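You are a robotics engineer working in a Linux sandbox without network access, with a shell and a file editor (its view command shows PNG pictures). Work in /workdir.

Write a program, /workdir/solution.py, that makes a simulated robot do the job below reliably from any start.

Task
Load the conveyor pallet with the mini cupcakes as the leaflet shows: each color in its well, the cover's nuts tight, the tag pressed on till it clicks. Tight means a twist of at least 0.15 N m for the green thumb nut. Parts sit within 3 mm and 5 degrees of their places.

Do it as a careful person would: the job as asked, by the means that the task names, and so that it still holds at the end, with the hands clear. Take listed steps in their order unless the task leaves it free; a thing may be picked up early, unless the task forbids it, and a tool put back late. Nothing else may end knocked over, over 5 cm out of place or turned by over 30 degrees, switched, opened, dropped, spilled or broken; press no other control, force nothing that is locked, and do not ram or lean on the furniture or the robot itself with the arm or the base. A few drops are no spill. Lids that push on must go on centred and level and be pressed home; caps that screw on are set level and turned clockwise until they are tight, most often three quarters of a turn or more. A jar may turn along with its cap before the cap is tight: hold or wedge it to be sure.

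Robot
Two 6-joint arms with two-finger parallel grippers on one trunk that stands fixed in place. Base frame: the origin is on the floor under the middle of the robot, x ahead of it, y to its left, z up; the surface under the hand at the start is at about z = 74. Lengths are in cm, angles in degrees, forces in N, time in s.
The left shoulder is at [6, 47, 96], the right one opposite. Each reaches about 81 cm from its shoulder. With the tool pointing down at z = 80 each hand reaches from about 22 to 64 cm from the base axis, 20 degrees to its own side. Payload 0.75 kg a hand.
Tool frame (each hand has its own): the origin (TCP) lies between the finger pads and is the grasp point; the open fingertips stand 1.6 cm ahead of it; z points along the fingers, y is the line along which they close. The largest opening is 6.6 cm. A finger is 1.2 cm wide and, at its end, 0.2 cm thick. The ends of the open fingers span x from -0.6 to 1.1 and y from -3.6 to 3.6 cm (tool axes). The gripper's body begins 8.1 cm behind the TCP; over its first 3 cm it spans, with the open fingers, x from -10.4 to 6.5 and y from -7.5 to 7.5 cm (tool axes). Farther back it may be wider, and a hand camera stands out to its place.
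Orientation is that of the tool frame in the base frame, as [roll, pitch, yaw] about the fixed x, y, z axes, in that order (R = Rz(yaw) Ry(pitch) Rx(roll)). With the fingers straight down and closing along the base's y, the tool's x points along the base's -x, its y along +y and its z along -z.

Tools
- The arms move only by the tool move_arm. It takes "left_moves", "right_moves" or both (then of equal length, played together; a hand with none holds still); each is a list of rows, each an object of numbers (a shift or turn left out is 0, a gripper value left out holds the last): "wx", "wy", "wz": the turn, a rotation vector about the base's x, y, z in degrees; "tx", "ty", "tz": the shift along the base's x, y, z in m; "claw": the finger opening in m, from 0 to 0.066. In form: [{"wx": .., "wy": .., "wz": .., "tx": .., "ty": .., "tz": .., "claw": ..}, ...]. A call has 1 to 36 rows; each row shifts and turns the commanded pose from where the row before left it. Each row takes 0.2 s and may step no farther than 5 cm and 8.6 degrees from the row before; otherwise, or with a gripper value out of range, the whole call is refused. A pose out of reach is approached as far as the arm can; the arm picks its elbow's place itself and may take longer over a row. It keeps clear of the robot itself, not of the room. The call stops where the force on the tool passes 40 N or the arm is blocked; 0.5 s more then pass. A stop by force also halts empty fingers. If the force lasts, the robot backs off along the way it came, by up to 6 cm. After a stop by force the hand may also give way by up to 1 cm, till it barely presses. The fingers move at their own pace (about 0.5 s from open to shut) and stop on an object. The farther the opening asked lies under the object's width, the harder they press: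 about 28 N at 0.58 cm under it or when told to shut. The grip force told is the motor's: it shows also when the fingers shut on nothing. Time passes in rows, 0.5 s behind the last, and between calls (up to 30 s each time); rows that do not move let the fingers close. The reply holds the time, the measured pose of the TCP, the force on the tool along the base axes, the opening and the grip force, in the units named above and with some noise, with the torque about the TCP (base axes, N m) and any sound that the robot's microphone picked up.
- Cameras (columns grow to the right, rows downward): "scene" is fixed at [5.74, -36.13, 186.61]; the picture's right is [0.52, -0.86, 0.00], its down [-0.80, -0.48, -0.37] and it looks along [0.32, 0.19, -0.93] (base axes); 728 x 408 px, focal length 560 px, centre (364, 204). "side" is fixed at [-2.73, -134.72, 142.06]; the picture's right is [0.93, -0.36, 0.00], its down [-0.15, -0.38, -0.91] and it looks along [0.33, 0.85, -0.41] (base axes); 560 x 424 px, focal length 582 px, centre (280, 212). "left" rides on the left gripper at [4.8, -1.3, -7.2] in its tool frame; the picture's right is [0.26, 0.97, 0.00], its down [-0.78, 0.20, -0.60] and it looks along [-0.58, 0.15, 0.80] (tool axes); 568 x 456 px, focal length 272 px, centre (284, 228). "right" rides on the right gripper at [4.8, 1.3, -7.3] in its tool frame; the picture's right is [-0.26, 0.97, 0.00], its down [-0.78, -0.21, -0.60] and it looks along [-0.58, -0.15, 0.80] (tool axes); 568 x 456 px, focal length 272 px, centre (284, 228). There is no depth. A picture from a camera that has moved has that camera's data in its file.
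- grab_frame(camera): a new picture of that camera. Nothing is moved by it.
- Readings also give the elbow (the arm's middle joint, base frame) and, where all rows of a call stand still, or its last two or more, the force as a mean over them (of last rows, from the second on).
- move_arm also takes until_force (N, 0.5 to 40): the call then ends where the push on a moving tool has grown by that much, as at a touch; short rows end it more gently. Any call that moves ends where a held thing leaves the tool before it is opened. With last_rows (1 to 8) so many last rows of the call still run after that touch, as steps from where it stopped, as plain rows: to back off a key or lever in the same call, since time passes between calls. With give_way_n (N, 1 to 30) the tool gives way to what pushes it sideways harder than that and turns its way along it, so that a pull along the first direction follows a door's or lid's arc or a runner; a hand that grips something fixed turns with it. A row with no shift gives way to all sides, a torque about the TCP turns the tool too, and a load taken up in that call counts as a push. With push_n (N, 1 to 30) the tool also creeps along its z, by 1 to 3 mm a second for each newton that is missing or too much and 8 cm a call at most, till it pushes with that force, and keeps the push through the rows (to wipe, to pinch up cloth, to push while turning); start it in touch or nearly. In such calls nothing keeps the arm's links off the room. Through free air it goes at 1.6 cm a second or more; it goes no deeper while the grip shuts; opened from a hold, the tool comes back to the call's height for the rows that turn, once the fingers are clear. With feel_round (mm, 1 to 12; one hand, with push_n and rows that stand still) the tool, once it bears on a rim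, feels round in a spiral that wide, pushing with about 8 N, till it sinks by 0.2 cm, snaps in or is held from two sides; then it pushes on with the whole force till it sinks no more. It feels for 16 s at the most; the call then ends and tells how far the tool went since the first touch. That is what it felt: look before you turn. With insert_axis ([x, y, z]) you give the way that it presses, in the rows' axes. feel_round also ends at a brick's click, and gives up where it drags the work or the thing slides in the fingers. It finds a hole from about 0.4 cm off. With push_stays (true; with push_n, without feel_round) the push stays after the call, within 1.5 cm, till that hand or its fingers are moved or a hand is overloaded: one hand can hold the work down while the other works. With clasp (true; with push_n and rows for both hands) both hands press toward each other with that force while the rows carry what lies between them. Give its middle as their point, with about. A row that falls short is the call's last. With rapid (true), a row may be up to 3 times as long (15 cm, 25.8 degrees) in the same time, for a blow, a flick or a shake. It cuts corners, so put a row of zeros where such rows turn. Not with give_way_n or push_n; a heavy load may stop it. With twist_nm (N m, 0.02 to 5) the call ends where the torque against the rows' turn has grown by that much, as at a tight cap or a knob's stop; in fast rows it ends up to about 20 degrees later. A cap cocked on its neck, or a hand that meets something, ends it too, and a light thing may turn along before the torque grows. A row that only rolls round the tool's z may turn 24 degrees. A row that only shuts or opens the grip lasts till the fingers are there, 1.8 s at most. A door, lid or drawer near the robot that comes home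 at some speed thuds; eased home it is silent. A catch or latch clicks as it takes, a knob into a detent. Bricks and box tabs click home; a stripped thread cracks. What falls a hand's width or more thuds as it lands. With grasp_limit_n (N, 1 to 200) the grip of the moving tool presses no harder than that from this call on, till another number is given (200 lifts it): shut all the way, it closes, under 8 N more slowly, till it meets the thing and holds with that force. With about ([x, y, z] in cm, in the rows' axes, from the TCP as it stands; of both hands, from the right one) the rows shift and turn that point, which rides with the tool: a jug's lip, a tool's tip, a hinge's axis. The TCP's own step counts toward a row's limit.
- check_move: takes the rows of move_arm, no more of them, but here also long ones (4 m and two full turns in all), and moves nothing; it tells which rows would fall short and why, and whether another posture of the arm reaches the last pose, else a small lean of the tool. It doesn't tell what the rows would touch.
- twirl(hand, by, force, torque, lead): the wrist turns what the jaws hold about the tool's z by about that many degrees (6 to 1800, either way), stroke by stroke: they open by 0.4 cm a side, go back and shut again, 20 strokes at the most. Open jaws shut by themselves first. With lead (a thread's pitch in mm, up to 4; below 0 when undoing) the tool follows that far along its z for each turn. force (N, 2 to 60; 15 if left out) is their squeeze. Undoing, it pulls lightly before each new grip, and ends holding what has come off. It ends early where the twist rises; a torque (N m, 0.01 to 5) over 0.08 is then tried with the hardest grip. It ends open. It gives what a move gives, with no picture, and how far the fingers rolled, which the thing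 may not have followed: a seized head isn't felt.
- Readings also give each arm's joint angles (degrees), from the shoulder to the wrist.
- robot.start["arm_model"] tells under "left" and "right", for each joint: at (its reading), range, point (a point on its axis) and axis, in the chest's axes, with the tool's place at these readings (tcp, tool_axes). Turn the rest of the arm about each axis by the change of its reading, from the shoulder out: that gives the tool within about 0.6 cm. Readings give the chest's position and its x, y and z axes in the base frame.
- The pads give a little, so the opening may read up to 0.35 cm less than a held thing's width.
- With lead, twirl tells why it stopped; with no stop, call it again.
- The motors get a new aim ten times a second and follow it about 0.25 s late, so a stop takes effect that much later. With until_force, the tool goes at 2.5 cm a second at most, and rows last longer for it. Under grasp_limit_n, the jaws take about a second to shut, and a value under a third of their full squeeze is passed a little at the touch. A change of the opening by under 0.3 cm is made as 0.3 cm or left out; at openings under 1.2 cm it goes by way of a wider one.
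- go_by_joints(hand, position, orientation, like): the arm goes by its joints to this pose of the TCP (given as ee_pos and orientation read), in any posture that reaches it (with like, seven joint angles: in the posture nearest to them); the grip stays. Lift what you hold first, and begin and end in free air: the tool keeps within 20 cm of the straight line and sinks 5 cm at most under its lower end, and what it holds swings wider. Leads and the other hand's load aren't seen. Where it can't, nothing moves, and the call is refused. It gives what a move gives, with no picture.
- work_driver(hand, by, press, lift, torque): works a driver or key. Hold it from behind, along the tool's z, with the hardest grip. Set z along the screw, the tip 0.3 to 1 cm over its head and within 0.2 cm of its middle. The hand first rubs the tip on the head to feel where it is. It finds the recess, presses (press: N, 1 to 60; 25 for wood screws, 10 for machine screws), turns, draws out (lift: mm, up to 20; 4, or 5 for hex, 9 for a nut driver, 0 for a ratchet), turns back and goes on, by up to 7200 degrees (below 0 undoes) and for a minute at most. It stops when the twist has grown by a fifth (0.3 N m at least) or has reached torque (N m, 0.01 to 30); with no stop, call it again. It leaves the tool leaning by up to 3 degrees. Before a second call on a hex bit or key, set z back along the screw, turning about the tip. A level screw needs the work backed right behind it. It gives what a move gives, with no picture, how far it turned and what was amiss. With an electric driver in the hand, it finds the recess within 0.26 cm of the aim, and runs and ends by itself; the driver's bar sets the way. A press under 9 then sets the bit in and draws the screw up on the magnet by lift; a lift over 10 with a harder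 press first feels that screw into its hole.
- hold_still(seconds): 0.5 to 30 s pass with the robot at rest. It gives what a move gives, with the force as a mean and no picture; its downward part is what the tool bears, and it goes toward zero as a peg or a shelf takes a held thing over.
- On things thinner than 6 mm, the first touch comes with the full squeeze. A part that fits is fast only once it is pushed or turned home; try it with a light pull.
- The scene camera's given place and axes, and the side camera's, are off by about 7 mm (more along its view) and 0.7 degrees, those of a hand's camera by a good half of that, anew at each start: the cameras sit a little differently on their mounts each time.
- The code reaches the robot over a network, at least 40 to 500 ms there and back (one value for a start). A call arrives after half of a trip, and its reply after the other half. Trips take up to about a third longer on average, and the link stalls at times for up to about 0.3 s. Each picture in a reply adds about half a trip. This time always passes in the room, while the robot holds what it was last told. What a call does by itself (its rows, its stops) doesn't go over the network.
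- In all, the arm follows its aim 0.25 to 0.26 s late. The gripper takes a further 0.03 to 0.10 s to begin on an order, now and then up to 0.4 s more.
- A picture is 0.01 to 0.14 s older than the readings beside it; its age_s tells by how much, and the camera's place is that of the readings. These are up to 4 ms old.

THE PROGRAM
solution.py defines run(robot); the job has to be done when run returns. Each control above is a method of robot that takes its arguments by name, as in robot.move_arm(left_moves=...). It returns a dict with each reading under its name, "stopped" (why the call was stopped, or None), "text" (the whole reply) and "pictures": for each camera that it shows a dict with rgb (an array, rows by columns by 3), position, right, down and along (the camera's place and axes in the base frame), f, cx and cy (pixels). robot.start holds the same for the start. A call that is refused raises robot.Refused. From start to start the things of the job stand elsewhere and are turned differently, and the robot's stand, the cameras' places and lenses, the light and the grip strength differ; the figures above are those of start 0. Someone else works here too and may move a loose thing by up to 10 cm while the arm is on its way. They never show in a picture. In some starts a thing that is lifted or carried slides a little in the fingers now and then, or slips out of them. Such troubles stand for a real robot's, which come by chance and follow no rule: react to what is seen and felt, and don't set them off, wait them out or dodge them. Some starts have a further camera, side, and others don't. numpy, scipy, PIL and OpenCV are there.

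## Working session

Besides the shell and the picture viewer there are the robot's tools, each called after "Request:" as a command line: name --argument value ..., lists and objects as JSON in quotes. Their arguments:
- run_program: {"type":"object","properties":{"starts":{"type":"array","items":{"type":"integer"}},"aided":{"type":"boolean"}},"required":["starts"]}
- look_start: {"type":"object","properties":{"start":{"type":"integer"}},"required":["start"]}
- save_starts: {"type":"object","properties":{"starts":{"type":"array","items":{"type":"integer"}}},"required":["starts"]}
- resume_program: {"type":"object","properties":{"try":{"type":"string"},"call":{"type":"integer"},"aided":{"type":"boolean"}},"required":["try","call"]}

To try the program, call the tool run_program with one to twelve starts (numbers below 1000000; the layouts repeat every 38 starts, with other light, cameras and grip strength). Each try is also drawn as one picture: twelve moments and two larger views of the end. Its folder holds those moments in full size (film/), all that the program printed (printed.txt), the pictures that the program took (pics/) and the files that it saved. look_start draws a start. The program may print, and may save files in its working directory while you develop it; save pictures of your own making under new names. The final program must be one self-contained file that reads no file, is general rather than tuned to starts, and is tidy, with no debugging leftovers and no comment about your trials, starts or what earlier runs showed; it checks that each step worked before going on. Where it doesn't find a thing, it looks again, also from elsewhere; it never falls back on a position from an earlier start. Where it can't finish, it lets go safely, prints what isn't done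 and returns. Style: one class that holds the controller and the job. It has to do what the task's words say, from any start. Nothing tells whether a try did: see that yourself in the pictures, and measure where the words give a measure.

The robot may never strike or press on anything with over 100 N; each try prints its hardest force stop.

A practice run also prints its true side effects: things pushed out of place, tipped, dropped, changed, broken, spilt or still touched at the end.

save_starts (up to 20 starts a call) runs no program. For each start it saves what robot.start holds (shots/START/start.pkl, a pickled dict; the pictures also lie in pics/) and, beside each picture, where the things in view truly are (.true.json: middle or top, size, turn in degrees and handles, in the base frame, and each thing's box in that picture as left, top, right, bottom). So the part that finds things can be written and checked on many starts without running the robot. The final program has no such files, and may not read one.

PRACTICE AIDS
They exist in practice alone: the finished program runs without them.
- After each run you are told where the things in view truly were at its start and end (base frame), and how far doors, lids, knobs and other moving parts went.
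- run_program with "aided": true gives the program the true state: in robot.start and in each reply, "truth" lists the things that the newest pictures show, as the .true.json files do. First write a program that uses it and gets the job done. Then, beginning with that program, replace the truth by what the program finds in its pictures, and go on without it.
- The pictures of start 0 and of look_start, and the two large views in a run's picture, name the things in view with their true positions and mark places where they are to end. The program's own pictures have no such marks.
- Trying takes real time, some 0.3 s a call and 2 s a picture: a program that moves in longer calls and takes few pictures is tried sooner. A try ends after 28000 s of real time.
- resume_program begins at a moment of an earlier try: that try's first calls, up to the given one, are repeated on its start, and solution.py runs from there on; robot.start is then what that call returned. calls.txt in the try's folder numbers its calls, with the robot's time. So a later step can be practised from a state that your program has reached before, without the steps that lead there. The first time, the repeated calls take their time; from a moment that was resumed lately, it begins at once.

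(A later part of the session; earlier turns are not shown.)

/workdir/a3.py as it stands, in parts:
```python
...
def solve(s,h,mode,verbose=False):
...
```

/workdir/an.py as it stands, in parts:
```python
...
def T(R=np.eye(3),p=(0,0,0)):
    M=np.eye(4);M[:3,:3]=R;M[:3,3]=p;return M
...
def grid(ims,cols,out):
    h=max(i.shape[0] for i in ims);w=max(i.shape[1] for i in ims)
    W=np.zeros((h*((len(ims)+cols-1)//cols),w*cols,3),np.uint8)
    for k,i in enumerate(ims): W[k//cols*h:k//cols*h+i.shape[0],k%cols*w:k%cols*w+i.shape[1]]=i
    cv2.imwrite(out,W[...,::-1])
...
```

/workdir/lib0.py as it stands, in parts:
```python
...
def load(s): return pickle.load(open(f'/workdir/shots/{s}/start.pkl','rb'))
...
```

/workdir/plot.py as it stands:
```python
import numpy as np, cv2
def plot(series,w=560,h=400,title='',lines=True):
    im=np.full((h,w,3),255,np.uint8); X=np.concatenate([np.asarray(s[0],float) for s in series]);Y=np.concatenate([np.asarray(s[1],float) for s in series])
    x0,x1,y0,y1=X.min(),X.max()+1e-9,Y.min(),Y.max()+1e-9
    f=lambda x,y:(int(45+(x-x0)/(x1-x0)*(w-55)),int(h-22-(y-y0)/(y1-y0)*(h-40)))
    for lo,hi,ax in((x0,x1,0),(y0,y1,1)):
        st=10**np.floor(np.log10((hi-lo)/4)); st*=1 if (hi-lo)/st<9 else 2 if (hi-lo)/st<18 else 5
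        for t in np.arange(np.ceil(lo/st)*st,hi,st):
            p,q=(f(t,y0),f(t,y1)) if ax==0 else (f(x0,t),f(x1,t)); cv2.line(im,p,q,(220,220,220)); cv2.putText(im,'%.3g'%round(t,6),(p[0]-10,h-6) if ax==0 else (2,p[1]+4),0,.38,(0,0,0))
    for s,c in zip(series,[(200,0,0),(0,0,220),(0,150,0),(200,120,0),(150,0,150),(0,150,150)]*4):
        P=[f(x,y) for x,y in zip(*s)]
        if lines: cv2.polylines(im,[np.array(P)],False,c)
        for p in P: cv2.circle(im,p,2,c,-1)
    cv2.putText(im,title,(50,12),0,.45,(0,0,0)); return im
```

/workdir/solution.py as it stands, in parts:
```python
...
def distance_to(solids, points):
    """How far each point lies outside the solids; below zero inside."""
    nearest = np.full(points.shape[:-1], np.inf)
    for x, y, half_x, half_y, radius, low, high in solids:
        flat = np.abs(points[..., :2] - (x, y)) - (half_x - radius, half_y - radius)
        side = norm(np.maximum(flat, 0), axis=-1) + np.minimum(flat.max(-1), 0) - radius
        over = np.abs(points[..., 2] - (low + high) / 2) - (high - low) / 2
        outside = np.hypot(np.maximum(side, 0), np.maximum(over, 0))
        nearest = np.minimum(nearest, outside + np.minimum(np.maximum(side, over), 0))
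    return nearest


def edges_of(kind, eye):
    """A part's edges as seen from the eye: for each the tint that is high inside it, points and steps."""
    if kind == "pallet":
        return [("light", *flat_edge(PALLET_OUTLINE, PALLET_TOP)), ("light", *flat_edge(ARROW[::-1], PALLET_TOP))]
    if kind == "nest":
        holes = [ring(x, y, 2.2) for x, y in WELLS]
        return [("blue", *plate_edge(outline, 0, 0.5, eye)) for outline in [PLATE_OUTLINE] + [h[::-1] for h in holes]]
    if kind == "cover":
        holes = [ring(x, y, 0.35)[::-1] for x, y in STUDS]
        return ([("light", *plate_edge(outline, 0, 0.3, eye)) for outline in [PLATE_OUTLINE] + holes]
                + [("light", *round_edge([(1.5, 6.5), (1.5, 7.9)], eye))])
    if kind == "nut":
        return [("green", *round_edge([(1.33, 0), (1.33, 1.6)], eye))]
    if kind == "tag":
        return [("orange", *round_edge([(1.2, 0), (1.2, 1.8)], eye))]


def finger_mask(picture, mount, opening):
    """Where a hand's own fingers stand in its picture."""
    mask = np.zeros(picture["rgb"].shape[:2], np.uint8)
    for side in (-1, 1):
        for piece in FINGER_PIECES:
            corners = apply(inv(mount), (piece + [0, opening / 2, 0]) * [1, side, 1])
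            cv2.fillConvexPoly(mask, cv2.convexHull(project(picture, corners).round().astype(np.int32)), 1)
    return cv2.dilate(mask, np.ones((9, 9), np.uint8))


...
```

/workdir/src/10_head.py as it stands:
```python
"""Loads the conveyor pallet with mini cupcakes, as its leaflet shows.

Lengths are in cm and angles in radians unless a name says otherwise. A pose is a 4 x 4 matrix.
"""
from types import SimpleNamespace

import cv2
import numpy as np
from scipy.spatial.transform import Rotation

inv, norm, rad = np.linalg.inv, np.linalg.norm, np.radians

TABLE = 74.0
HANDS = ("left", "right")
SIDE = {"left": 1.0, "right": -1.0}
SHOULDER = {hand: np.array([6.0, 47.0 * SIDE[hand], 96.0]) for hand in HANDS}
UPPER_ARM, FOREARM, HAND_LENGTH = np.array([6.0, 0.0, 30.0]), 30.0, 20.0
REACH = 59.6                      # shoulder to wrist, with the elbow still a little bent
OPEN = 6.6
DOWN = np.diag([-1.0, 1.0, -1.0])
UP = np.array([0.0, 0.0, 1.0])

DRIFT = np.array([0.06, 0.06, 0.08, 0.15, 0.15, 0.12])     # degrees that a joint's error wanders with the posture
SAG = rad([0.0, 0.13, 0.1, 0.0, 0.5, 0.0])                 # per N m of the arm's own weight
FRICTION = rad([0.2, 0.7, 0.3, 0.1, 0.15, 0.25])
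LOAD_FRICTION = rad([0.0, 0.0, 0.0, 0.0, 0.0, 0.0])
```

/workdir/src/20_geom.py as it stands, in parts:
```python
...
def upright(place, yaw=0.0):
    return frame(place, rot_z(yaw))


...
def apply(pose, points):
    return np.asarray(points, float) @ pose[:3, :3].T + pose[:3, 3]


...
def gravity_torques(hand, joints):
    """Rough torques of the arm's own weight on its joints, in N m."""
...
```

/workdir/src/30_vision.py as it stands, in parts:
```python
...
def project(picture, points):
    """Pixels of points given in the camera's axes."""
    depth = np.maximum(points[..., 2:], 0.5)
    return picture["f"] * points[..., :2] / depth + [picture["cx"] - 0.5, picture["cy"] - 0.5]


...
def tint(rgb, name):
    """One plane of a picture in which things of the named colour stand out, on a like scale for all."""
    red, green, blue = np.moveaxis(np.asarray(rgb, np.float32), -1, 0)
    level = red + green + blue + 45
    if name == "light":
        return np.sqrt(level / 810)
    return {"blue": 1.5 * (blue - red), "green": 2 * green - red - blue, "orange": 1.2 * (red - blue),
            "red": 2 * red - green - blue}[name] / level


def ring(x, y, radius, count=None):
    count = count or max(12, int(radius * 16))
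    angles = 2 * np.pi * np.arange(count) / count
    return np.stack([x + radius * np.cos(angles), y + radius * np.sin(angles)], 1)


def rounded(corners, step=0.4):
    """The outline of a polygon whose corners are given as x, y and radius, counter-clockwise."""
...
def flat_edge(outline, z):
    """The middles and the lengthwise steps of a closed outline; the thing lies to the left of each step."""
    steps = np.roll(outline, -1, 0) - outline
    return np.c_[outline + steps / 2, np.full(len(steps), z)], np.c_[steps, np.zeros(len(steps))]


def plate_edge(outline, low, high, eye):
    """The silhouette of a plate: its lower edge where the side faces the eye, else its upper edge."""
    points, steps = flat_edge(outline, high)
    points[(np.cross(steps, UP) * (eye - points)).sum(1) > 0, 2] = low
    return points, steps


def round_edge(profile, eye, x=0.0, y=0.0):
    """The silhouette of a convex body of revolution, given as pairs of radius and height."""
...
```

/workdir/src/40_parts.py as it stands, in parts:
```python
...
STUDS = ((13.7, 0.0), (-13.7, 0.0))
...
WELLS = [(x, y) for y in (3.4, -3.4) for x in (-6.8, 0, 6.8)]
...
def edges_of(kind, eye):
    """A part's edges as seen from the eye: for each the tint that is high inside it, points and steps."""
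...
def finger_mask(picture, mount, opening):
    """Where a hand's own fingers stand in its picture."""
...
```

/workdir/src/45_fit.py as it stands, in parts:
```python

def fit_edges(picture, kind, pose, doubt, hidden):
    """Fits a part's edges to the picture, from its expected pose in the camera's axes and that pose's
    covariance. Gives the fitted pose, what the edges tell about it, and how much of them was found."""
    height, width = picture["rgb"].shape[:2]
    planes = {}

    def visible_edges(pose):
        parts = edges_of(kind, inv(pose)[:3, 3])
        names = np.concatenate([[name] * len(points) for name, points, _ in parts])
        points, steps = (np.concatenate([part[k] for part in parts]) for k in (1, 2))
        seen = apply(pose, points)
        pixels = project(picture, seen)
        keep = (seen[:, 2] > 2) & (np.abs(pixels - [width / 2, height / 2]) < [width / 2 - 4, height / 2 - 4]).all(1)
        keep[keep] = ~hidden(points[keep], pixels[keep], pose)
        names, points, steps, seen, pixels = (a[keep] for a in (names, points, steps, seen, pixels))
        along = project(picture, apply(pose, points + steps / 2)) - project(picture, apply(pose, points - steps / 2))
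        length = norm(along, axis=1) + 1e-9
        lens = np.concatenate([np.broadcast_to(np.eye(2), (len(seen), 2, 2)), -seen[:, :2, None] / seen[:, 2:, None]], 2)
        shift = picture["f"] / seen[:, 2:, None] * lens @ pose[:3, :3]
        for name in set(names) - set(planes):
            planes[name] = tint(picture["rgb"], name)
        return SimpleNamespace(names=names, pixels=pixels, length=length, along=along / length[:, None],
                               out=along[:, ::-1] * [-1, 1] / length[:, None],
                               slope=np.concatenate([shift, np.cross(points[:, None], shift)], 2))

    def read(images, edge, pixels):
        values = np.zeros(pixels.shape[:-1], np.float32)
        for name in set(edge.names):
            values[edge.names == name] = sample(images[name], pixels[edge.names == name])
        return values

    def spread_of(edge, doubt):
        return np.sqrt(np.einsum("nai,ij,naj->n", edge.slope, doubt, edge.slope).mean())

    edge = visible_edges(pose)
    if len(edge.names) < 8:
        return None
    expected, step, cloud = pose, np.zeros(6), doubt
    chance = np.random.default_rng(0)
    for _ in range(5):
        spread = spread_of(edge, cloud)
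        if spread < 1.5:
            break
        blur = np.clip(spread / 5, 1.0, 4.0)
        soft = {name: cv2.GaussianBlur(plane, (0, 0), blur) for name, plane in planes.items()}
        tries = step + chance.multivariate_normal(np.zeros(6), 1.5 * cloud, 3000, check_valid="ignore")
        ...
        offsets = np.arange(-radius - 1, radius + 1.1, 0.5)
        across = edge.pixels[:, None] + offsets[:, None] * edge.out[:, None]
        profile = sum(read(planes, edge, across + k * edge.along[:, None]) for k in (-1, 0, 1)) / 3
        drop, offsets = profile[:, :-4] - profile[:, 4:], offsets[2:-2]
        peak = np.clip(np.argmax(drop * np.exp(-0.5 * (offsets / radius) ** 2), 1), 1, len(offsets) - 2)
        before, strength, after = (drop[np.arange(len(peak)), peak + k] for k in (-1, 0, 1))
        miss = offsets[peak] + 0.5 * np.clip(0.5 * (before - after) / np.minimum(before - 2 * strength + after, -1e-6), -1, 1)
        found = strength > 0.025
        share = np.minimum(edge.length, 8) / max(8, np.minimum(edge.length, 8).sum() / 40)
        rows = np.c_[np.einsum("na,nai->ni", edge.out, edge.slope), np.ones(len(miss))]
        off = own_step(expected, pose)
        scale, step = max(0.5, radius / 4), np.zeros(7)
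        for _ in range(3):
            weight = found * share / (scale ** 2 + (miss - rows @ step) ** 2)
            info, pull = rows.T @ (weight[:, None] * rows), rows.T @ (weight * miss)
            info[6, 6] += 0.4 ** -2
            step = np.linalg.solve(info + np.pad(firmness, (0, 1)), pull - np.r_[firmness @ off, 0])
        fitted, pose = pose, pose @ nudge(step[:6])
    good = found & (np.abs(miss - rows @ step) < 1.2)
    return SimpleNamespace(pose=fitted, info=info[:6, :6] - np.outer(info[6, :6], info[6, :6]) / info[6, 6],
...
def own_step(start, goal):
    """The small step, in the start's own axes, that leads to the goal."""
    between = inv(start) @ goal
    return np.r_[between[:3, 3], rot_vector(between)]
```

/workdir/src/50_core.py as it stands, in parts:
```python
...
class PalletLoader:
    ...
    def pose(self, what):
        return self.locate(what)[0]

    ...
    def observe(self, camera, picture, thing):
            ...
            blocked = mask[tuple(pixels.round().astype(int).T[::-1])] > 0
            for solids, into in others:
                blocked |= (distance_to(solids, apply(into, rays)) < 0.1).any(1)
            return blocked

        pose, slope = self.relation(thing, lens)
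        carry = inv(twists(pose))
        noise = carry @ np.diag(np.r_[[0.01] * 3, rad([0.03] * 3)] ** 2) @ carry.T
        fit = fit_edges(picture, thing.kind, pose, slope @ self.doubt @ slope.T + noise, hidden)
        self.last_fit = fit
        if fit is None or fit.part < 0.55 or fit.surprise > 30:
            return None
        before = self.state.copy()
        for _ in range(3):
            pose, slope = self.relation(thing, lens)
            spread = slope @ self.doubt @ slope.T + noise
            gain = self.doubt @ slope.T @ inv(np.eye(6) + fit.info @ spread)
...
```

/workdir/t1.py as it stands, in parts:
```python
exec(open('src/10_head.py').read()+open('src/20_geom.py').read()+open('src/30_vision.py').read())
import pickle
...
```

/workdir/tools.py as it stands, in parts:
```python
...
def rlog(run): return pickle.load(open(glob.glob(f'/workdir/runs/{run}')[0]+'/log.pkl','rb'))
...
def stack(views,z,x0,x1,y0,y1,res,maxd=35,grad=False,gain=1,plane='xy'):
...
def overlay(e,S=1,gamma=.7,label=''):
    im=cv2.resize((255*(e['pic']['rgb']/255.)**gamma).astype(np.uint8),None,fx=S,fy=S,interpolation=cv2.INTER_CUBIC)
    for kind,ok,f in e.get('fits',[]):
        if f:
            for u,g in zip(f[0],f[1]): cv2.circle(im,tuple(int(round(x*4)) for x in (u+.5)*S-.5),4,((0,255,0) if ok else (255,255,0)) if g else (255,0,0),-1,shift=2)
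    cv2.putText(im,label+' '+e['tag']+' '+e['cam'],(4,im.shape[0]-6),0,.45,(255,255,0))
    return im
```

```bash
cd /workdir && grep -h "see" runs/011_start*/log.txt | grep -v pallet | cut -c1-90 | head -60; cat > b1.py <<'E'
from tools import *
ims=[]; G=[]
for r in ('011_start9','011_start24'):
    log,st=rlog(r)
    for e in log:
        if e['tag'].startswith('cupcake'):
            cs=[p for k,c,p in e['things'] if k=='cupcake' and c==e['tag'].split()[1]]
            us=[project(e['pic'],apply(inv(e['eye'])@p,[0,0,3])) for p in cs]; k=np.argmin([norm(u-[284,120]) for u in us]); u=us[k]
            d=norm(apply(inv(e['eye'])@cs[k],[0,0,3])); S=d/7
            ims.append(cv2.warpAffine(e['pic']['rgb'],np.array([[S,0,105-S*u[0]],[0,S,115-S*u[1]]]),(210,230),flags=cv2.INTER_CUBIC))
    G+=[overlay(e,gamma=.55) for e in log if e['tag']=='grip']
grid(ims[:32],8,'v/a.png'); grid(G[:6],3,'v/b.png')
L=sum([pickle.load(open(f'runs/{r}/lags.pkl','rb')) for r in ('011_start9','011_start24')],[])
A=[(gravity_torques(h,q),way,np.degrees(c-q),np.degrees(aim-st)) for k,(h,st,aim,way,c,q) in L]
ims=[]
for j in range(6):
    t=np.array([a[0][j] for a in A]);w=np.array([a[1][j] for a in A]);l=np.array([a[2][j] for a in A]); ok=w!=0
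    X=np.c_[np.ones(len(t)),t,w,w*abs(t)][ok]; c=np.linalg.lstsq(X,l[ok],rcond=1e-3)[0]; print(j+1,c.round(3),np.std(l[ok]-X@c).round(2),'tau',t.min().round(1),t.max().round(1),(w>0).sum(),(w<0).sum())
E
python3 b1.py
```

```text
   see right tag ok  part 1.00 len 131 surprise 2.1 rms 0.51 bias -0.09
   see right tag ok  part 0.88 len 160 surprise 1.6 rms 0.49 bias -0.30
   see right tag ok  part 1.00 len 164 surprise 3.1 rms 0.24 bias -0.23
   see right tag ok  part 1.00 len 136 surprise 5.6 rms 0.41 bias -0.14
   see left cover ok  part 0.82 len 619 surprise 3.8 rms 0.33 bias -0.41
   see left cover ok  part 0.91 len 745 surprise 3.9 rms 0.33 bias -0.11
   see left cover ok  part 0.87 len 665 surprise 2.4 rms 0.32 bias -0.08
   see left cover ok  part 0.75 len 704 surprise 0.6 rms 0.44 bias -0.64
   see left cover ok  part 0.75 len 454 surprise 1.9 rms 0.38 bias 0.05
   see left cover ok  part 0.78 len 626 surprise 1.9 rms 0.24 bias 0.11
   see left nut ok  part 0.67 len 94 surprise 1.4 rms 0.60 bias -0.27
   see left nut ok  part 0.72 len 141 surprise 0.1 rms 0.63 bias -0.29
   see left nut ok  part 0.81 len 140 surprise 1.0 rms 0.63 bias -0.32
   see left nut ok  part 0.59 len 84 surprise 0.9 rms 0.53 bias -0.14
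   see left nut ok  part 0.81 len 114 surprise 1.2 rms 0.60 bias -0.35
   see left nut ok  part 0.78 len 154 surprise 0.1 rms 0.73 bias -0.29
   see left nut ok  part 0.80 len 139 surprise 0.7 rms 0.58 bias -0.40
   see left nut ok  part 0.55 len 78 surprise 0.1 rms 0.44 bias -0.20
   see right nut ok  part 0.62 len 86 surprise 1.1 rms 0.59 bias -0.20
   see right nut ok  part 0.76 len 148 surprise 0.3 rms 0.71 bias -0.42
   see right nut ok  part 0.76 len 133 surprise 1.2 rms 0.57 bias -0.21
   see right nut BAD part 0.52 len 74 surprise 0.1 rms 0.54 bias -0.40
   see right tag ok  part 0.99 len 130 surprise 4.0 rms 0.50 bias -0.15
   see right tag ok  part 0.98 len 185 surprise 2.9 rms 0.47 bias -0.34
   see right tag ok  part 1.00 len 165 surprise 0.6 rms 0.35 bias -0.49
   see right tag ok  part 0.97 len 134 surprise 4.2 rms 0.34 bias -0.22
   see left cover ok  part 0.88 len 607 surprise 1.3 rms 0.45 bias -0.13
   see left cover ok  part 0.89 len 838 surprise 3.5 rms 0.42 bias -0.49
   see left cover ok  part 0.85 len 747 surprise 2.7 rms 0.38 bias -0.03
   see left cover ok  part 0.80 len 677 surprise 1.8 rms 0.49 bias -0.18
   see left cover ok  part 0.75 len 501 surprise 1.6 rms 0.42 bias 0.02
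   see left cover ok  part 0.84 len 688 surprise 2.2 rms 0.32 bias -0.10
   see left nut ok  part 0.77 len 108 surprise 0.2 rms 0.62 bias -0.37
   see left nut ok  part 0.56 len 114 surprise 0.1 rms 0.72 bias -0.34
   see left nut ok  part 0.67 len 116 surprise 3.4 rms 0.64 bias -0.37
   see left nut BAD part 0.53 len 75 surprise 1.2 rms 0.51 bias -0.38
1 [-0.    0.    0.27  0.  ] 0.14 tau 0.0 0.0 49 61
2 [-0.19 -0.12  0.23  0.05] 0.17 tau 1.3 9.9 86 23
3 [-0.15 -0.09  0.29  0.03] 0.24 tau 1.8 4.5 67 43
4 [-0.   -1.05  0.06 -0.02] 0.23 tau -0.4 0.4 60 50
5 [-0.09 -0.73  0.14 -0.06] 0.18 tau -0.5 0.5 43 65
6 [-0.01  0.    0.21  0.  ] 0.31 tau -0.0 0.0 49 61
```

View /workdir/v/a.png

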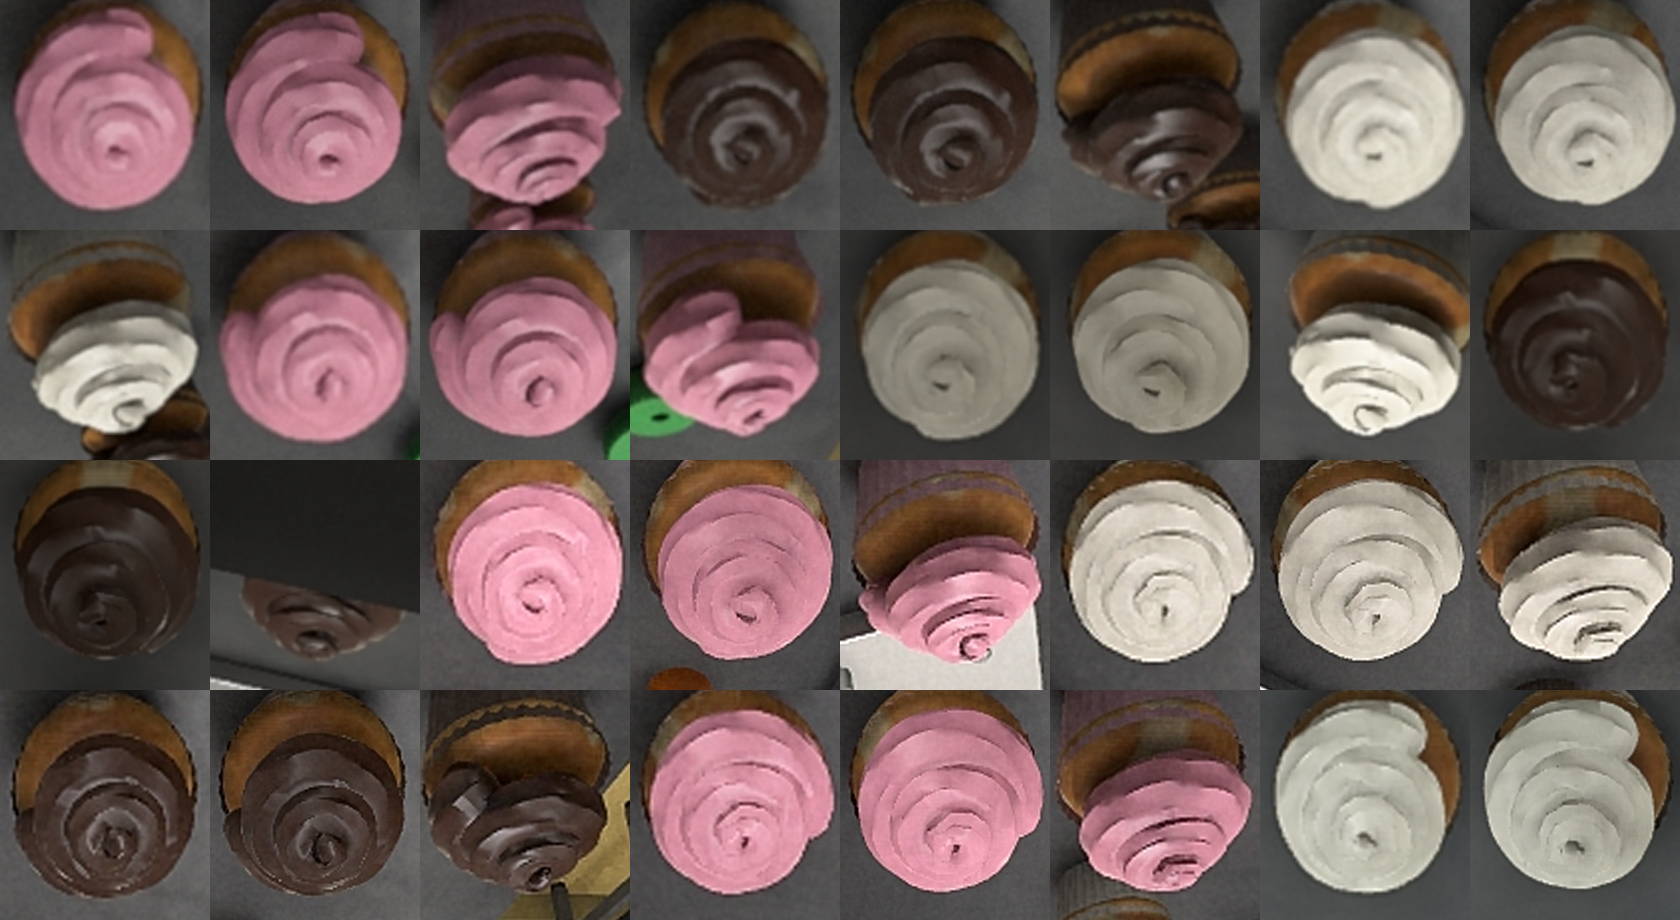

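View /workdir/v/b.png

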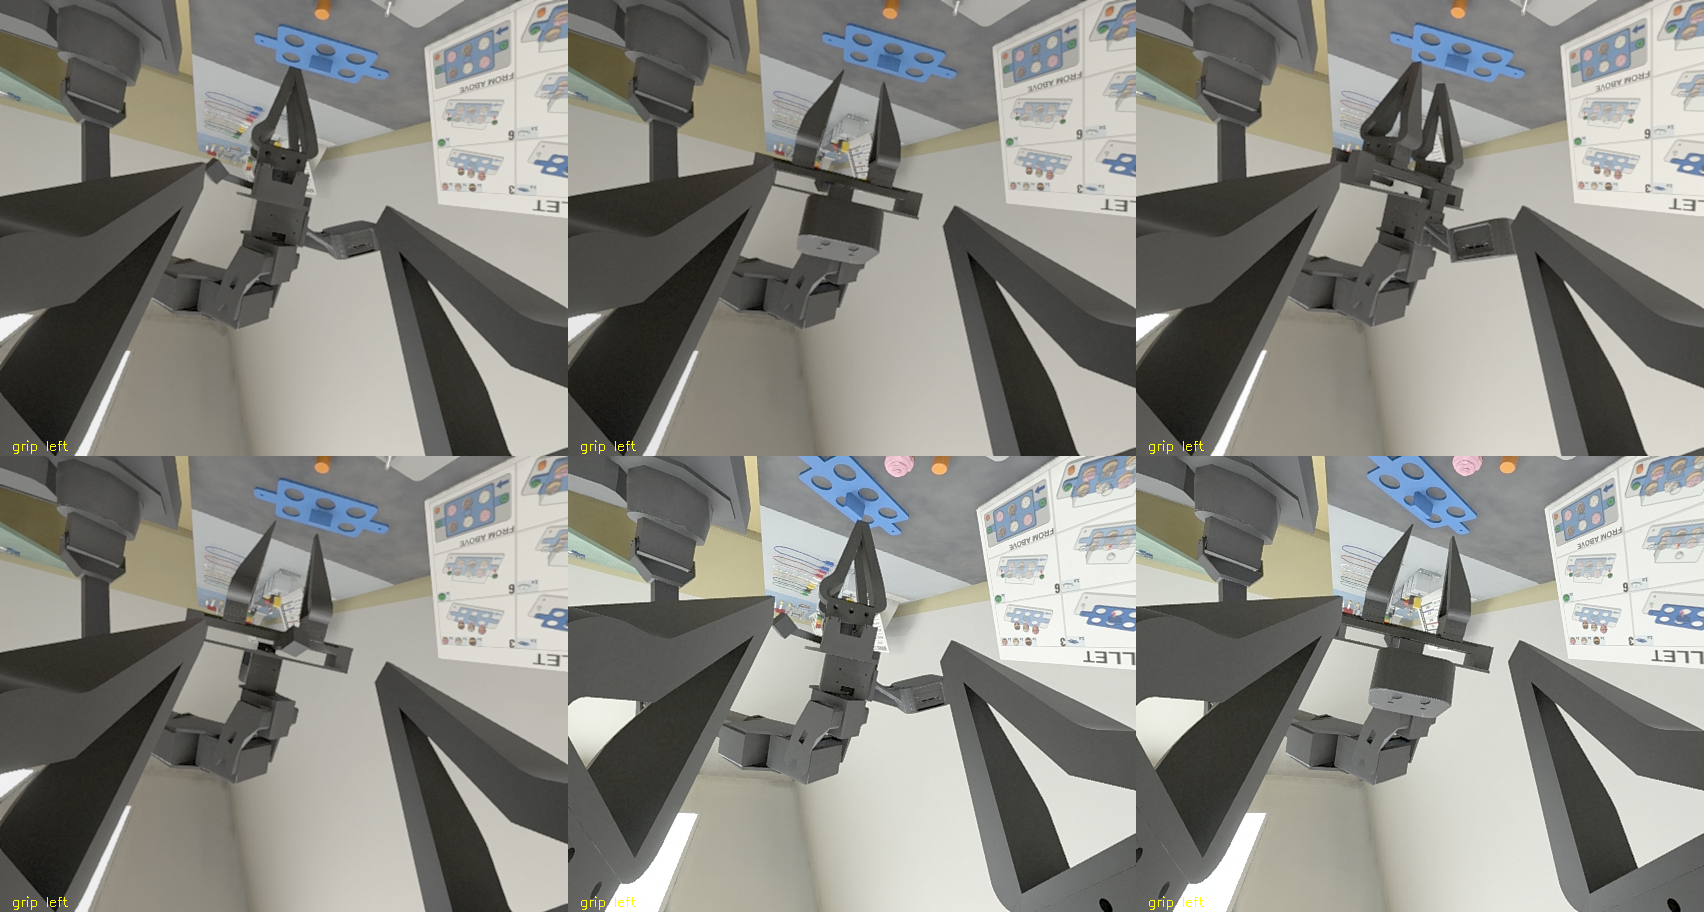

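```bash
cd /workdir && cat > b1.py <<'E'
from tools import *
log,st=rlog('011_start24'); L=[e for e in log if e['tag']=='grip']
ims=[]
for e,pl in ((L[0],'xz'),(L[1],'yz'),(L[3],'yz')):
    p=dict(e['pic'],rgb=(255*(e['pic']['rgb']/255.)**.6).astype(np.uint8))
    ims.append(stack([(p,inv(e['eye'])@e['tools']['right'],np.zeros((456,568),np.uint8))],0,-12,9,-17,3,28,maxd=60,plane=pl))
C=[]
for r in ('011_start24','011_start9'):
  log,st=rlog(r)
  for e in [e for e in log if e['tag'].startswith('cupcake')]:
    cs=[p for k,c,p in e['things'] if k=='cupcake' and c==e['tag'].split()[1]]
    us=[project(e['pic'],apply(inv(e['eye'])@p,[0,0,3])) for p in cs]; P=cs[np.argmin([norm(u-[284,120]) for u in us])]
    d=e['eye'][:3,3]-P[:3,3]; el=np.degrees(np.arctan2(d[2]-3,norm(d[:2])))
    if el>45: continue
    F=upright(P[:3,3],np.arctan2(d[1],d[0])); p=dict(e['pic'],rgb=(255*(e['pic']['rgb']/255.)**.6).astype(np.uint8))
    im=stack([(p,inv(e['eye'])@F,np.zeros((456,568),np.uint8))],0,-3,3,-2.5,6.5,48,plane='yz')
    eye=inv(F)@np.r_[e['eye'][:3,3],1]
    for rr,z in ((1.9,0),(2.2,2.2),(2.0,3.9),(.4,5.5)):
        X=np.c_[ring(0,0,rr,60),np.full(60,z)]; X=eye[:3]+(X-eye[:3])*(eye[0]/(eye[0]-X[:,:1]))
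        for x in X: cv2.circle(im,(int((x[1]+3)*48),int((6.5-x[2])*48)),1,(0,255,0),-1)
    C.append(im)
grid(ims,3,'v/a.png'); grid(C[:6],6,'v/b.png')
a=cv2.imread('v/a.png');b=cv2.imread('v/b.png'); cv2.imwrite('v/a.png',np.vstack([a[:,:b.shape[1]],b]))
E
python3 b1.py
```

```text
(no output)
```

View /workdir/v/a.png

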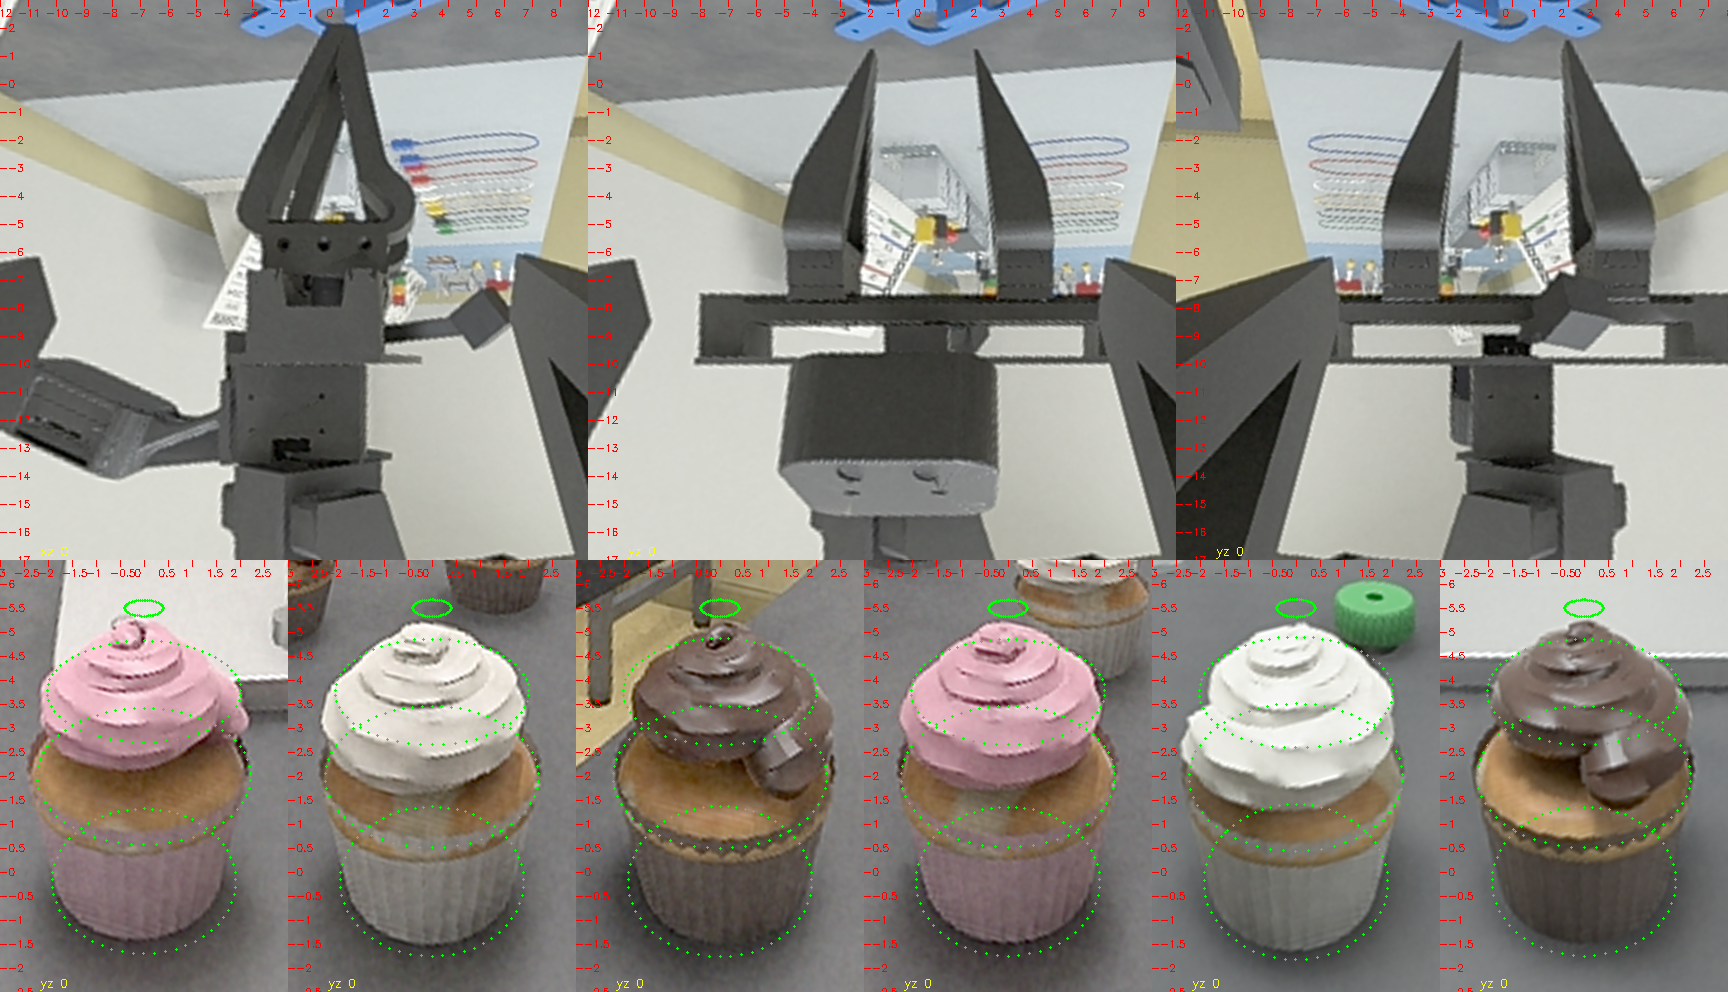

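```bash
cd /workdir && python3 - <<'E'
p='src/45_fit.py'; s=open(p).read()
s=s.replace('''def fit_edges(picture, kind, pose, doubt, hidden):''','''def fit_edges(picture, thing, pose, doubt, hidden):''').replace("edges_of(kind, ","edges_of(thing, ")
s=s.replace('''    expected, step, cloud''','''    rough = ROUGHNESS.get(thing.kind, 0.0) * picture["f"] / pose[2, 3]
    expected, step, cloud''')
s=s.replace('''        edge = visible_edges(pose)
        if len(edge.names) < 8:
            return None
        offsets''','''        radius += round(2 * rough)
        edge = visible_edges(pose)
        if len(edge.names) < 8:
            return None
        offsets''')
s=s.replace("max(8, np.minimum(edge.length, 8).sum() / 40)","max(8, np.minimum(edge.length, 8).sum() / (10 if rough else 40))")
s=s.replace("max(0.5, radius / 4)","max(0.5, rough, radius / 4 - 0.1)").replace("< 1.2)\n","< 1.2 + 1.5 * rough)\n")
open(p,'w').write(s)
p='src/50_core.py'; s=open(p).read()
s=s.replace("fit_edges(picture, thing.kind,","fit_edges(picture, thing,")
open(p,'w').write(s)
p='src/30_vision.py'; s=open(p).read()
s=s.replace('''    if name == "light":
        return np.sqrt(level / 810)
''','''    if name == "light":
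        return np.sqrt(level / 810)
    if name == "cream":
        return np.sqrt(level / 810) + (2 * red - green - blue) / level
''')
open(p,'w').write(s)
p='src/10_head.py'; s=open(p).read()
s=s[:s.index('SAG =')]+'''SAG = rad([0.0, 0.145, 0.135, 1.0, 0.75, 0.0])             # per N m of the arm's own weight
FRICTION = rad([0.27, 0.25, 0.29, 0.06, 0.13, 0.21])
LOAD_FRICTION = rad([0.0, 0.05, 0.02, 0.0, 0.0, 0.0])

'''
open(p,'w').write(s)
E
cat > b2.py <<'E'
from tools import *
import tools
from scipy.optimize import least_squares
def plate(a,b,r,e,L,re): 
    H=[(a,-b,r),(a,-e,0),(L,-e,re),(L,e,re),(a,e,0),(a,b,r)]; return H+[(-x,-y,r) for x,y,r in H]
MODELS={
 'nest':([10.4,7,.9,1.7,15.4,1.,.5,2.2,.35],lambda p,eye,c:[('blue',*plate_edge(o,0,p[6],eye)) for o in [rounded(plate(*p[:6]))]+[ring(x,y,p[7],36)[::-1] for x,y in WELLS]+[ring(x,y,p[8],12)[::-1] for x,y in STUDS]]),
 'cover':([10.4,7,.9,1.7,15.4,1.,.3,.35,1.5,6.5,7.75,1.35,7.9],lambda p,eye,c:[('light',*plate_edge(o,0,p[6],eye)) for o in [rounded(plate(*p[:6]))]+[ring(x,y,p[7],12)[::-1] for x,y in STUDS]]+[('light',*round_edge([(p[8],p[9]),(p[8],p[10]),(p[11],p[12])],eye))]),
 'nut':([1.28,1.15,.15,1.45],lambda p,eye,c:[('green',*round_edge([(p[1],0),(p[0],p[2]),(p[0],p[3]),(p[1],1.6)],eye))]),
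 'tag':([1.2,1.05,.15,1.65],lambda p,eye,c:[('orange',*round_edge([(p[1],0),(p[0],p[2]),(p[0],p[3]),(p[1],1.8)],eye))]),
 'cupcake':([2.25,2.3,1.9,3.6,1.2,4.5,.4,5.1],lambda p,eye,c:[('cream' if c=='white' else 'red',*[a[round_edge([(1.7,0)]+list(zip(p[::2],p[1::2])),eye)[0][:,2]>2] for a in round_edge([(1.7,0)]+list(zip(p[::2],p[1::2])),eye)])]),
}
tools.ROUGHNESS={'cupcake':.1,'nut':.03}
from scipy.spatial import cKDTree
def data(kind):
    out=[]
    for r in ('008_start0','008_start7','011_start9','011_start24'):
        log,st=rlog(r)
        for e in log:
            if e['cam'] not in HANDS or not e['tag'].startswith(kind): continue
            ts=[(c,inv(e['eye'])@p) for k,c,p in e['things'] if k==kind]
            c,M=min(ts,key=lambda t:norm(project(e['pic'],apply(t[1],[0,0,2]))-[284,120]))
            out.append((e,c,M,finger_mask(e['pic'],inv(e['tools'][e['cam']])@e['eye'],6.6)))
    return out
for kind in sys.argv[1:]:
    p0,f=MODELS[kind]; p=np.array(p0,float); D=data(kind)
    big=kind in('nest','cover')
    sig=np.r_[.15,.15,.1,rad([.2,.2,.7])] if big else np.r_[.06,.06,.04,rad([.2,.2,.01])]
    for it in range(4):
        tools.edges_of=lambda t,eye:f(p,eye,t.colour)
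        H=np.eye(len(p))/.3**2; g=(np.array(p0)-p)/.3**2; stat=[]; ims=[]; offs=[]
        for e,c,M,mask in D:
            ft=fit_edges(e['pic'],SimpleNamespace(kind=kind,colour=c),M,np.diag(sig**2),lambda X,u,P:mask[tuple(u.round().astype(int).T[::-1])]>0)
            if not ft or ft.part<.5: stat.append((0,0,0)); continue
            ed=ft.edge; eye=inv(ft.pose)[:3,3]
            def px(p): return project(e['pic'],apply(ft.pose,np.concatenate([m[1] for m in f(p,eye,c)])))
            def off(p):
                u=px(p); k=cKDTree(u).query(ed.pixels)[1]; return ((u[k]-ed.pixels)*ed.out).sum(1)
            Jp=np.stack([(off(p+.02*d)-off(p-.02*d))/.04 for d in np.eye(len(p))],1).clip(-40,40)
            Jx=np.c_[np.einsum('na,nai->ni',ed.out,ed.slope),np.ones(len(Jp))]
            w=ft.good*np.minimum(ed.length,8)/8/(.5**2+ft.miss**2)*(1 if big else .3)
            o=np.r_[own_step(M,ft.pose),0]; Pi=np.diag(np.r_[sig,.25]**-2); m=ft.miss+ft.bias
            A=Jx.T@(w[:,None]*Jx)+Pi; B=Jp.T@(w[:,None]*Jx); bx=Jx.T@(w*m)-Pi@o
            H+=Jp.T@(w[:,None]*Jp)-B@np.linalg.solve(A,B.T); g+=Jp.T@(w*m)-B@np.linalg.solve(A,bx)
            stat.append((ft.part,np.std(ft.miss[ft.good]),ft.bias)); offs.append(o[:3])
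        p=p+np.linalg.solve(H,g)
    print(kind,len(D),p,'+-',np.sqrt(np.diag(inv(H))),'part,rms,bias',np.mean(stat,0),'offs',np.mean(offs,0),np.std(offs,0))
E
python3 b2.py nest cover nut tag cupcake
```

```text
nest 20 [10.42  7.03  1.04  1.73 15.41  1.02  0.43  2.14  0.33] +- [0.   0.   0.02 0.   0.01 0.02 0.01 0.   0.01] part,rms,bias [0.88 0.26 0.18] offs [ 0.   -0.01 -0.02] [0.03 0.02 0.03]
cover 32 [10.41  7.01  0.97  1.7  15.42  0.96  0.05  0.38  1.6   6.08  7.41  1.51  7.54] +- [0.01 0.01 0.01 0.   0.01 0.02 0.01 0.01 0.   0.01 0.01 0.02 0.02] part,rms,bias [0.94 0.24 0.02] offs [ 0.03 -0.12  0.09] [0.17 0.2  0.06]
nut 16 [1.38 1.11 0.49 1.43] +- [0.01 0.04 0.04 0.03] part,rms,bias [1.   0.6  0.01] offs [ 0. -0.  0.] [0.03 0.03 0.01]
tag 8 [1.2  1.13 0.01 1.73] +- [0.01 0.04 0.05 0.05] part,rms,bias [ 0.99  0.4  -0.  ] offs [ 0.01 -0.   -0.  ] [0.01 0.01 0.  ]
cupcake 36 [2.27 2.32 1.9  3.87 1.23 4.49 0.47 5.04] +- [0.01 0.03 0.02 0.04 0.16 0.13 0.13 0.08] part,rms,bias [0.93 1.23 0.06] offs [-0.01  0.02  0.  ] [0.03 0.03 0.01]
```

```bash
cd /workdir && cat > src/40_parts.py <<'E'

# ---------------------------------------------------------------- the parts
# A part's frame lies in the middle of its underside; the pallet's x follows its arrow. A solid is an upright
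# prism with round corners: x, y, half length, half width, corner radius, bottom, top.

PALLET_TOP = 1.0
STUDS = ((13.7, 0.0), (-13.7, 0.0))
STUD_TOP = 3.8
PIN = (13.8, -5.6)
ARROW = rounded([(-15.4, -5.77, 0), (-12.97, -5.77, 0), (-12.97, -6.68, 0), (-11.0, -5.2, 0),
                 (-12.97, -3.72, 0), (-12.97, -4.6, 0), (-15.4, -4.6, 0)])
PALLET_OUTLINE = rounded([(16, 7.8, 1.2), (-16, 7.8, 1.2), (-16, -7.8, 1.2), (16, -7.8, 1.2)])
HALF_PLATE = [(10.4, -7, 1), (10.4, -1.7, 0), (15.4, -1.7, 1), (15.4, 1.7, 1), (10.4, 1.7, 0), (10.4, 7, 1)]
PLATE_OUTLINE = rounded(HALF_PLATE + [(-x, -y, radius) for x, y, radius in HALF_PLATE])
EAR_HOLES = [ring(x, y, 0.35)[::-1] for x, y in STUDS]
WELLS = ((-6.8, 3.4, "pink"), (0.0, 3.4, "white"), (6.8, 3.4, "brown"),          # the leaflet's step 3
         (-6.8, -3.4, "white"), (0.0, -3.4, "brown"), (6.8, -3.4, "pink"))       # and its step 4
PROFILES = {                                                                    # radius and height
    "cupcake": ((1.7, 0), (2.26, 2.3), (1.9, 3.87), (1.2, 4.5), (0.45, 5.05)),
    "nut": ((1.15, 0), (1.37, 0.4), (1.37, 1.43), (1.12, 1.6)),
    "tag": ((1.2, 0), (1.2, 1.72), (1.12, 1.8)),
    "knob": ((1.6, 6.2), (1.6, 7.5), (1.5, 7.65)),
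}
ROUGHNESS = {"cupcake": 0.1, "nut": 0.03}
SOLIDS = {
    "pallet": [(0, 0, 16, 7.8, 1.2, 0, 1.0)] + [(x, y, 0.3, 0.3, 0.3, 1, STUD_TOP) for x, y in STUDS]
              + [(x, y, 0.8, 0.8, 0.8, 1, 1.9) for x, y in STUDS],
    "nest": [(0, 0, 10.4, 7, 1, 0, 0.45), (0, 0, 15.4, 1.7, 1, 0, 0.45), (0, 0, 2.5, 0.6, 0.1, 0, 3.6)],
    "cover": [(0, 0, 9.9, 6.5, 1, 0, 6.2), (0, 0, 10.4, 7, 1, 0, 0.3), (0, 0, 15.4, 1.7, 1, 0, 0.3),
              (0, 0, 1.6, 1.6, 1.6, 6, 7.8)],
    "cupcake": [(0, 0, 2.25, 2.25, 2.25, 0, 4.0), (0, 0, 1.4, 1.4, 1.4, 0, 5.3)],
    "nut": [(0, 0, 1.37, 1.37, 1.37, 0, 1.6)],
    "tag": [(0, 0, 1.2, 1.2, 1.2, 0, 1.8)],
}

# The corners of a finger's two convex pieces in the tool's axes, with y counted from its inner face.
FINGER = [np.array([(x, y, z) for x, thick, z in corners for y in (0, thick)]) for corners in (
    ((0.8, 0.15, 1.55), (-0.2, 0.15, 1.55), (2.0, 2.0, -3.0), (-2.8, 2.3, -4.3), (-2.8, 2.3, -5.2)),
    ((2.3, 2.2, -3.2), (2.9, 2.3, -3.9), (2.9, 2.3, -5.0), (2.5, 2.3, -6.5), (-2.5, 2.3, -6.5), (-2.8, 2.3, -4.3)))]


def distance_to(solids, points):
    """How far each point lies outside the solids; below zero inside."""
    nearest = np.full(points.shape[:-1], np.inf)
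    for x, y, half_x, half_y, radius, low, high in solids:
        flat = np.abs(points[..., :2] - (x, y)) - (half_x - radius, half_y - radius)
        side = norm(np.maximum(flat, 0), axis=-1) + np.minimum(flat.max(-1), 0) - radius
        over = np.abs(points[..., 2] - (low + high) / 2) - (high - low) / 2
        outside = np.hypot(np.maximum(side, 0), np.maximum(over, 0))
        nearest = np.minimum(nearest, outside + np.minimum(np.maximum(side, over), 0))
    return nearest


def edges_of(thing, eye):
    """A part's edges as seen from the eye: for each the tint that is high inside it, points and steps."""
    if thing.kind == "pallet":
        return [("light", *flat_edge(outline, PALLET_TOP)) for outline in (PALLET_OUTLINE, ARROW[::-1])]
    if thing.kind == "nest":
        wells = [ring(x, y, 2.17)[::-1] for x, y, _ in WELLS]
        return [("blue", *plate_edge(outline, 0, 0.45, eye)) for outline in [PLATE_OUTLINE] + wells]
    if thing.kind == "cover":
        return ([("light", *flat_edge(outline, 0.15)) for outline in [PLATE_OUTLINE] + EAR_HOLES]
                + [("light", *round_edge(PROFILES["knob"], eye))])
    points, steps = round_edge(PROFILES[thing.kind], eye)
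    clear = points[:, 2] > (2.0 if thing.kind == "cupcake" else -1.0)
    name = {"green": "green", "orange": "orange", "white": "cream"}.get(thing.colour, "red")
    return [(name, points[clear], steps[clear])]


def finger_mask(picture, mount, opening):
    """Where a hand's own fingers stand in its picture."""
    mask = np.zeros(picture["rgb"].shape[:2], np.uint8)
    for side in (-1, 1):
        for piece in FINGER:
            corners = apply(inv(mount), (piece + [0, opening / 2, 0]) * [1, side, 1])
            cv2.fillConvexPoly(mask, cv2.convexHull(project(picture, corners).round().astype(np.int32)), 1)
    return cv2.dilate(mask, np.ones((9, 9), np.uint8))

E
cat > b1.py <<'E'
from tools import *
ims=[]
def show(p,mount,w):
    im=(255*(p['rgb']/255.)**.6).astype(np.uint8).copy(); m=cv2.erode(finger_mask(p,mount,w),np.ones((9,9),np.uint8))
    cv2.drawContours(im,cv2.findContours(m,cv2.RETR_LIST,cv2.CHAIN_APPROX_NONE)[0],-1,(255,0,0)); return im[120:]
for r in ('011_start9','011_start24'):
    log,st=rlog(r)
    for h in HANDS:
        e=[e for e in log if e['cam']==h and e['tag']!='grip'][-1]; M=inv(e['tools'][h])@e['eye']; print(r,h,M[:3,3])
        e=[e for e in log if e['cam']==h and e['tag']=='cal'][3]; ims.append(show(e['pic'],M,6.6))
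log,st=rlog('008_start0'); e=[e for e in log if e['cam']=='right'][-1]; M=inv(e['tools']['right'])@e['eye']; print(M[:3,3])
l5,_,_=pickle.load(open('runs/005_start0/log.pkl','rb')); fs=[(p,r) for c,t,p,r in l5 if t=='f']
for i in (3,5): ims.append(show(fs[i][0],M,fs[i][1]['right_grip_width']))
grid(ims,3,'v/a.png')
E
python3 b1.py
```

```text
011_start9 left [ 4.94 -1.65 -6.79]Traceback (most recent call last):
  File "/workdir/b1.py", line 10, in <module>
    e=[e for e in log if e['cam']==h and e['tag']=='cal'][3]; ims.append(show(e['pic'],M,6.6))
      ~~~~~~~~~~~~~~~~~~~~~~~~~~~~~~~~~~~~~~~~~~~~~~~~~~~^^^
IndexError: list index out of range
```

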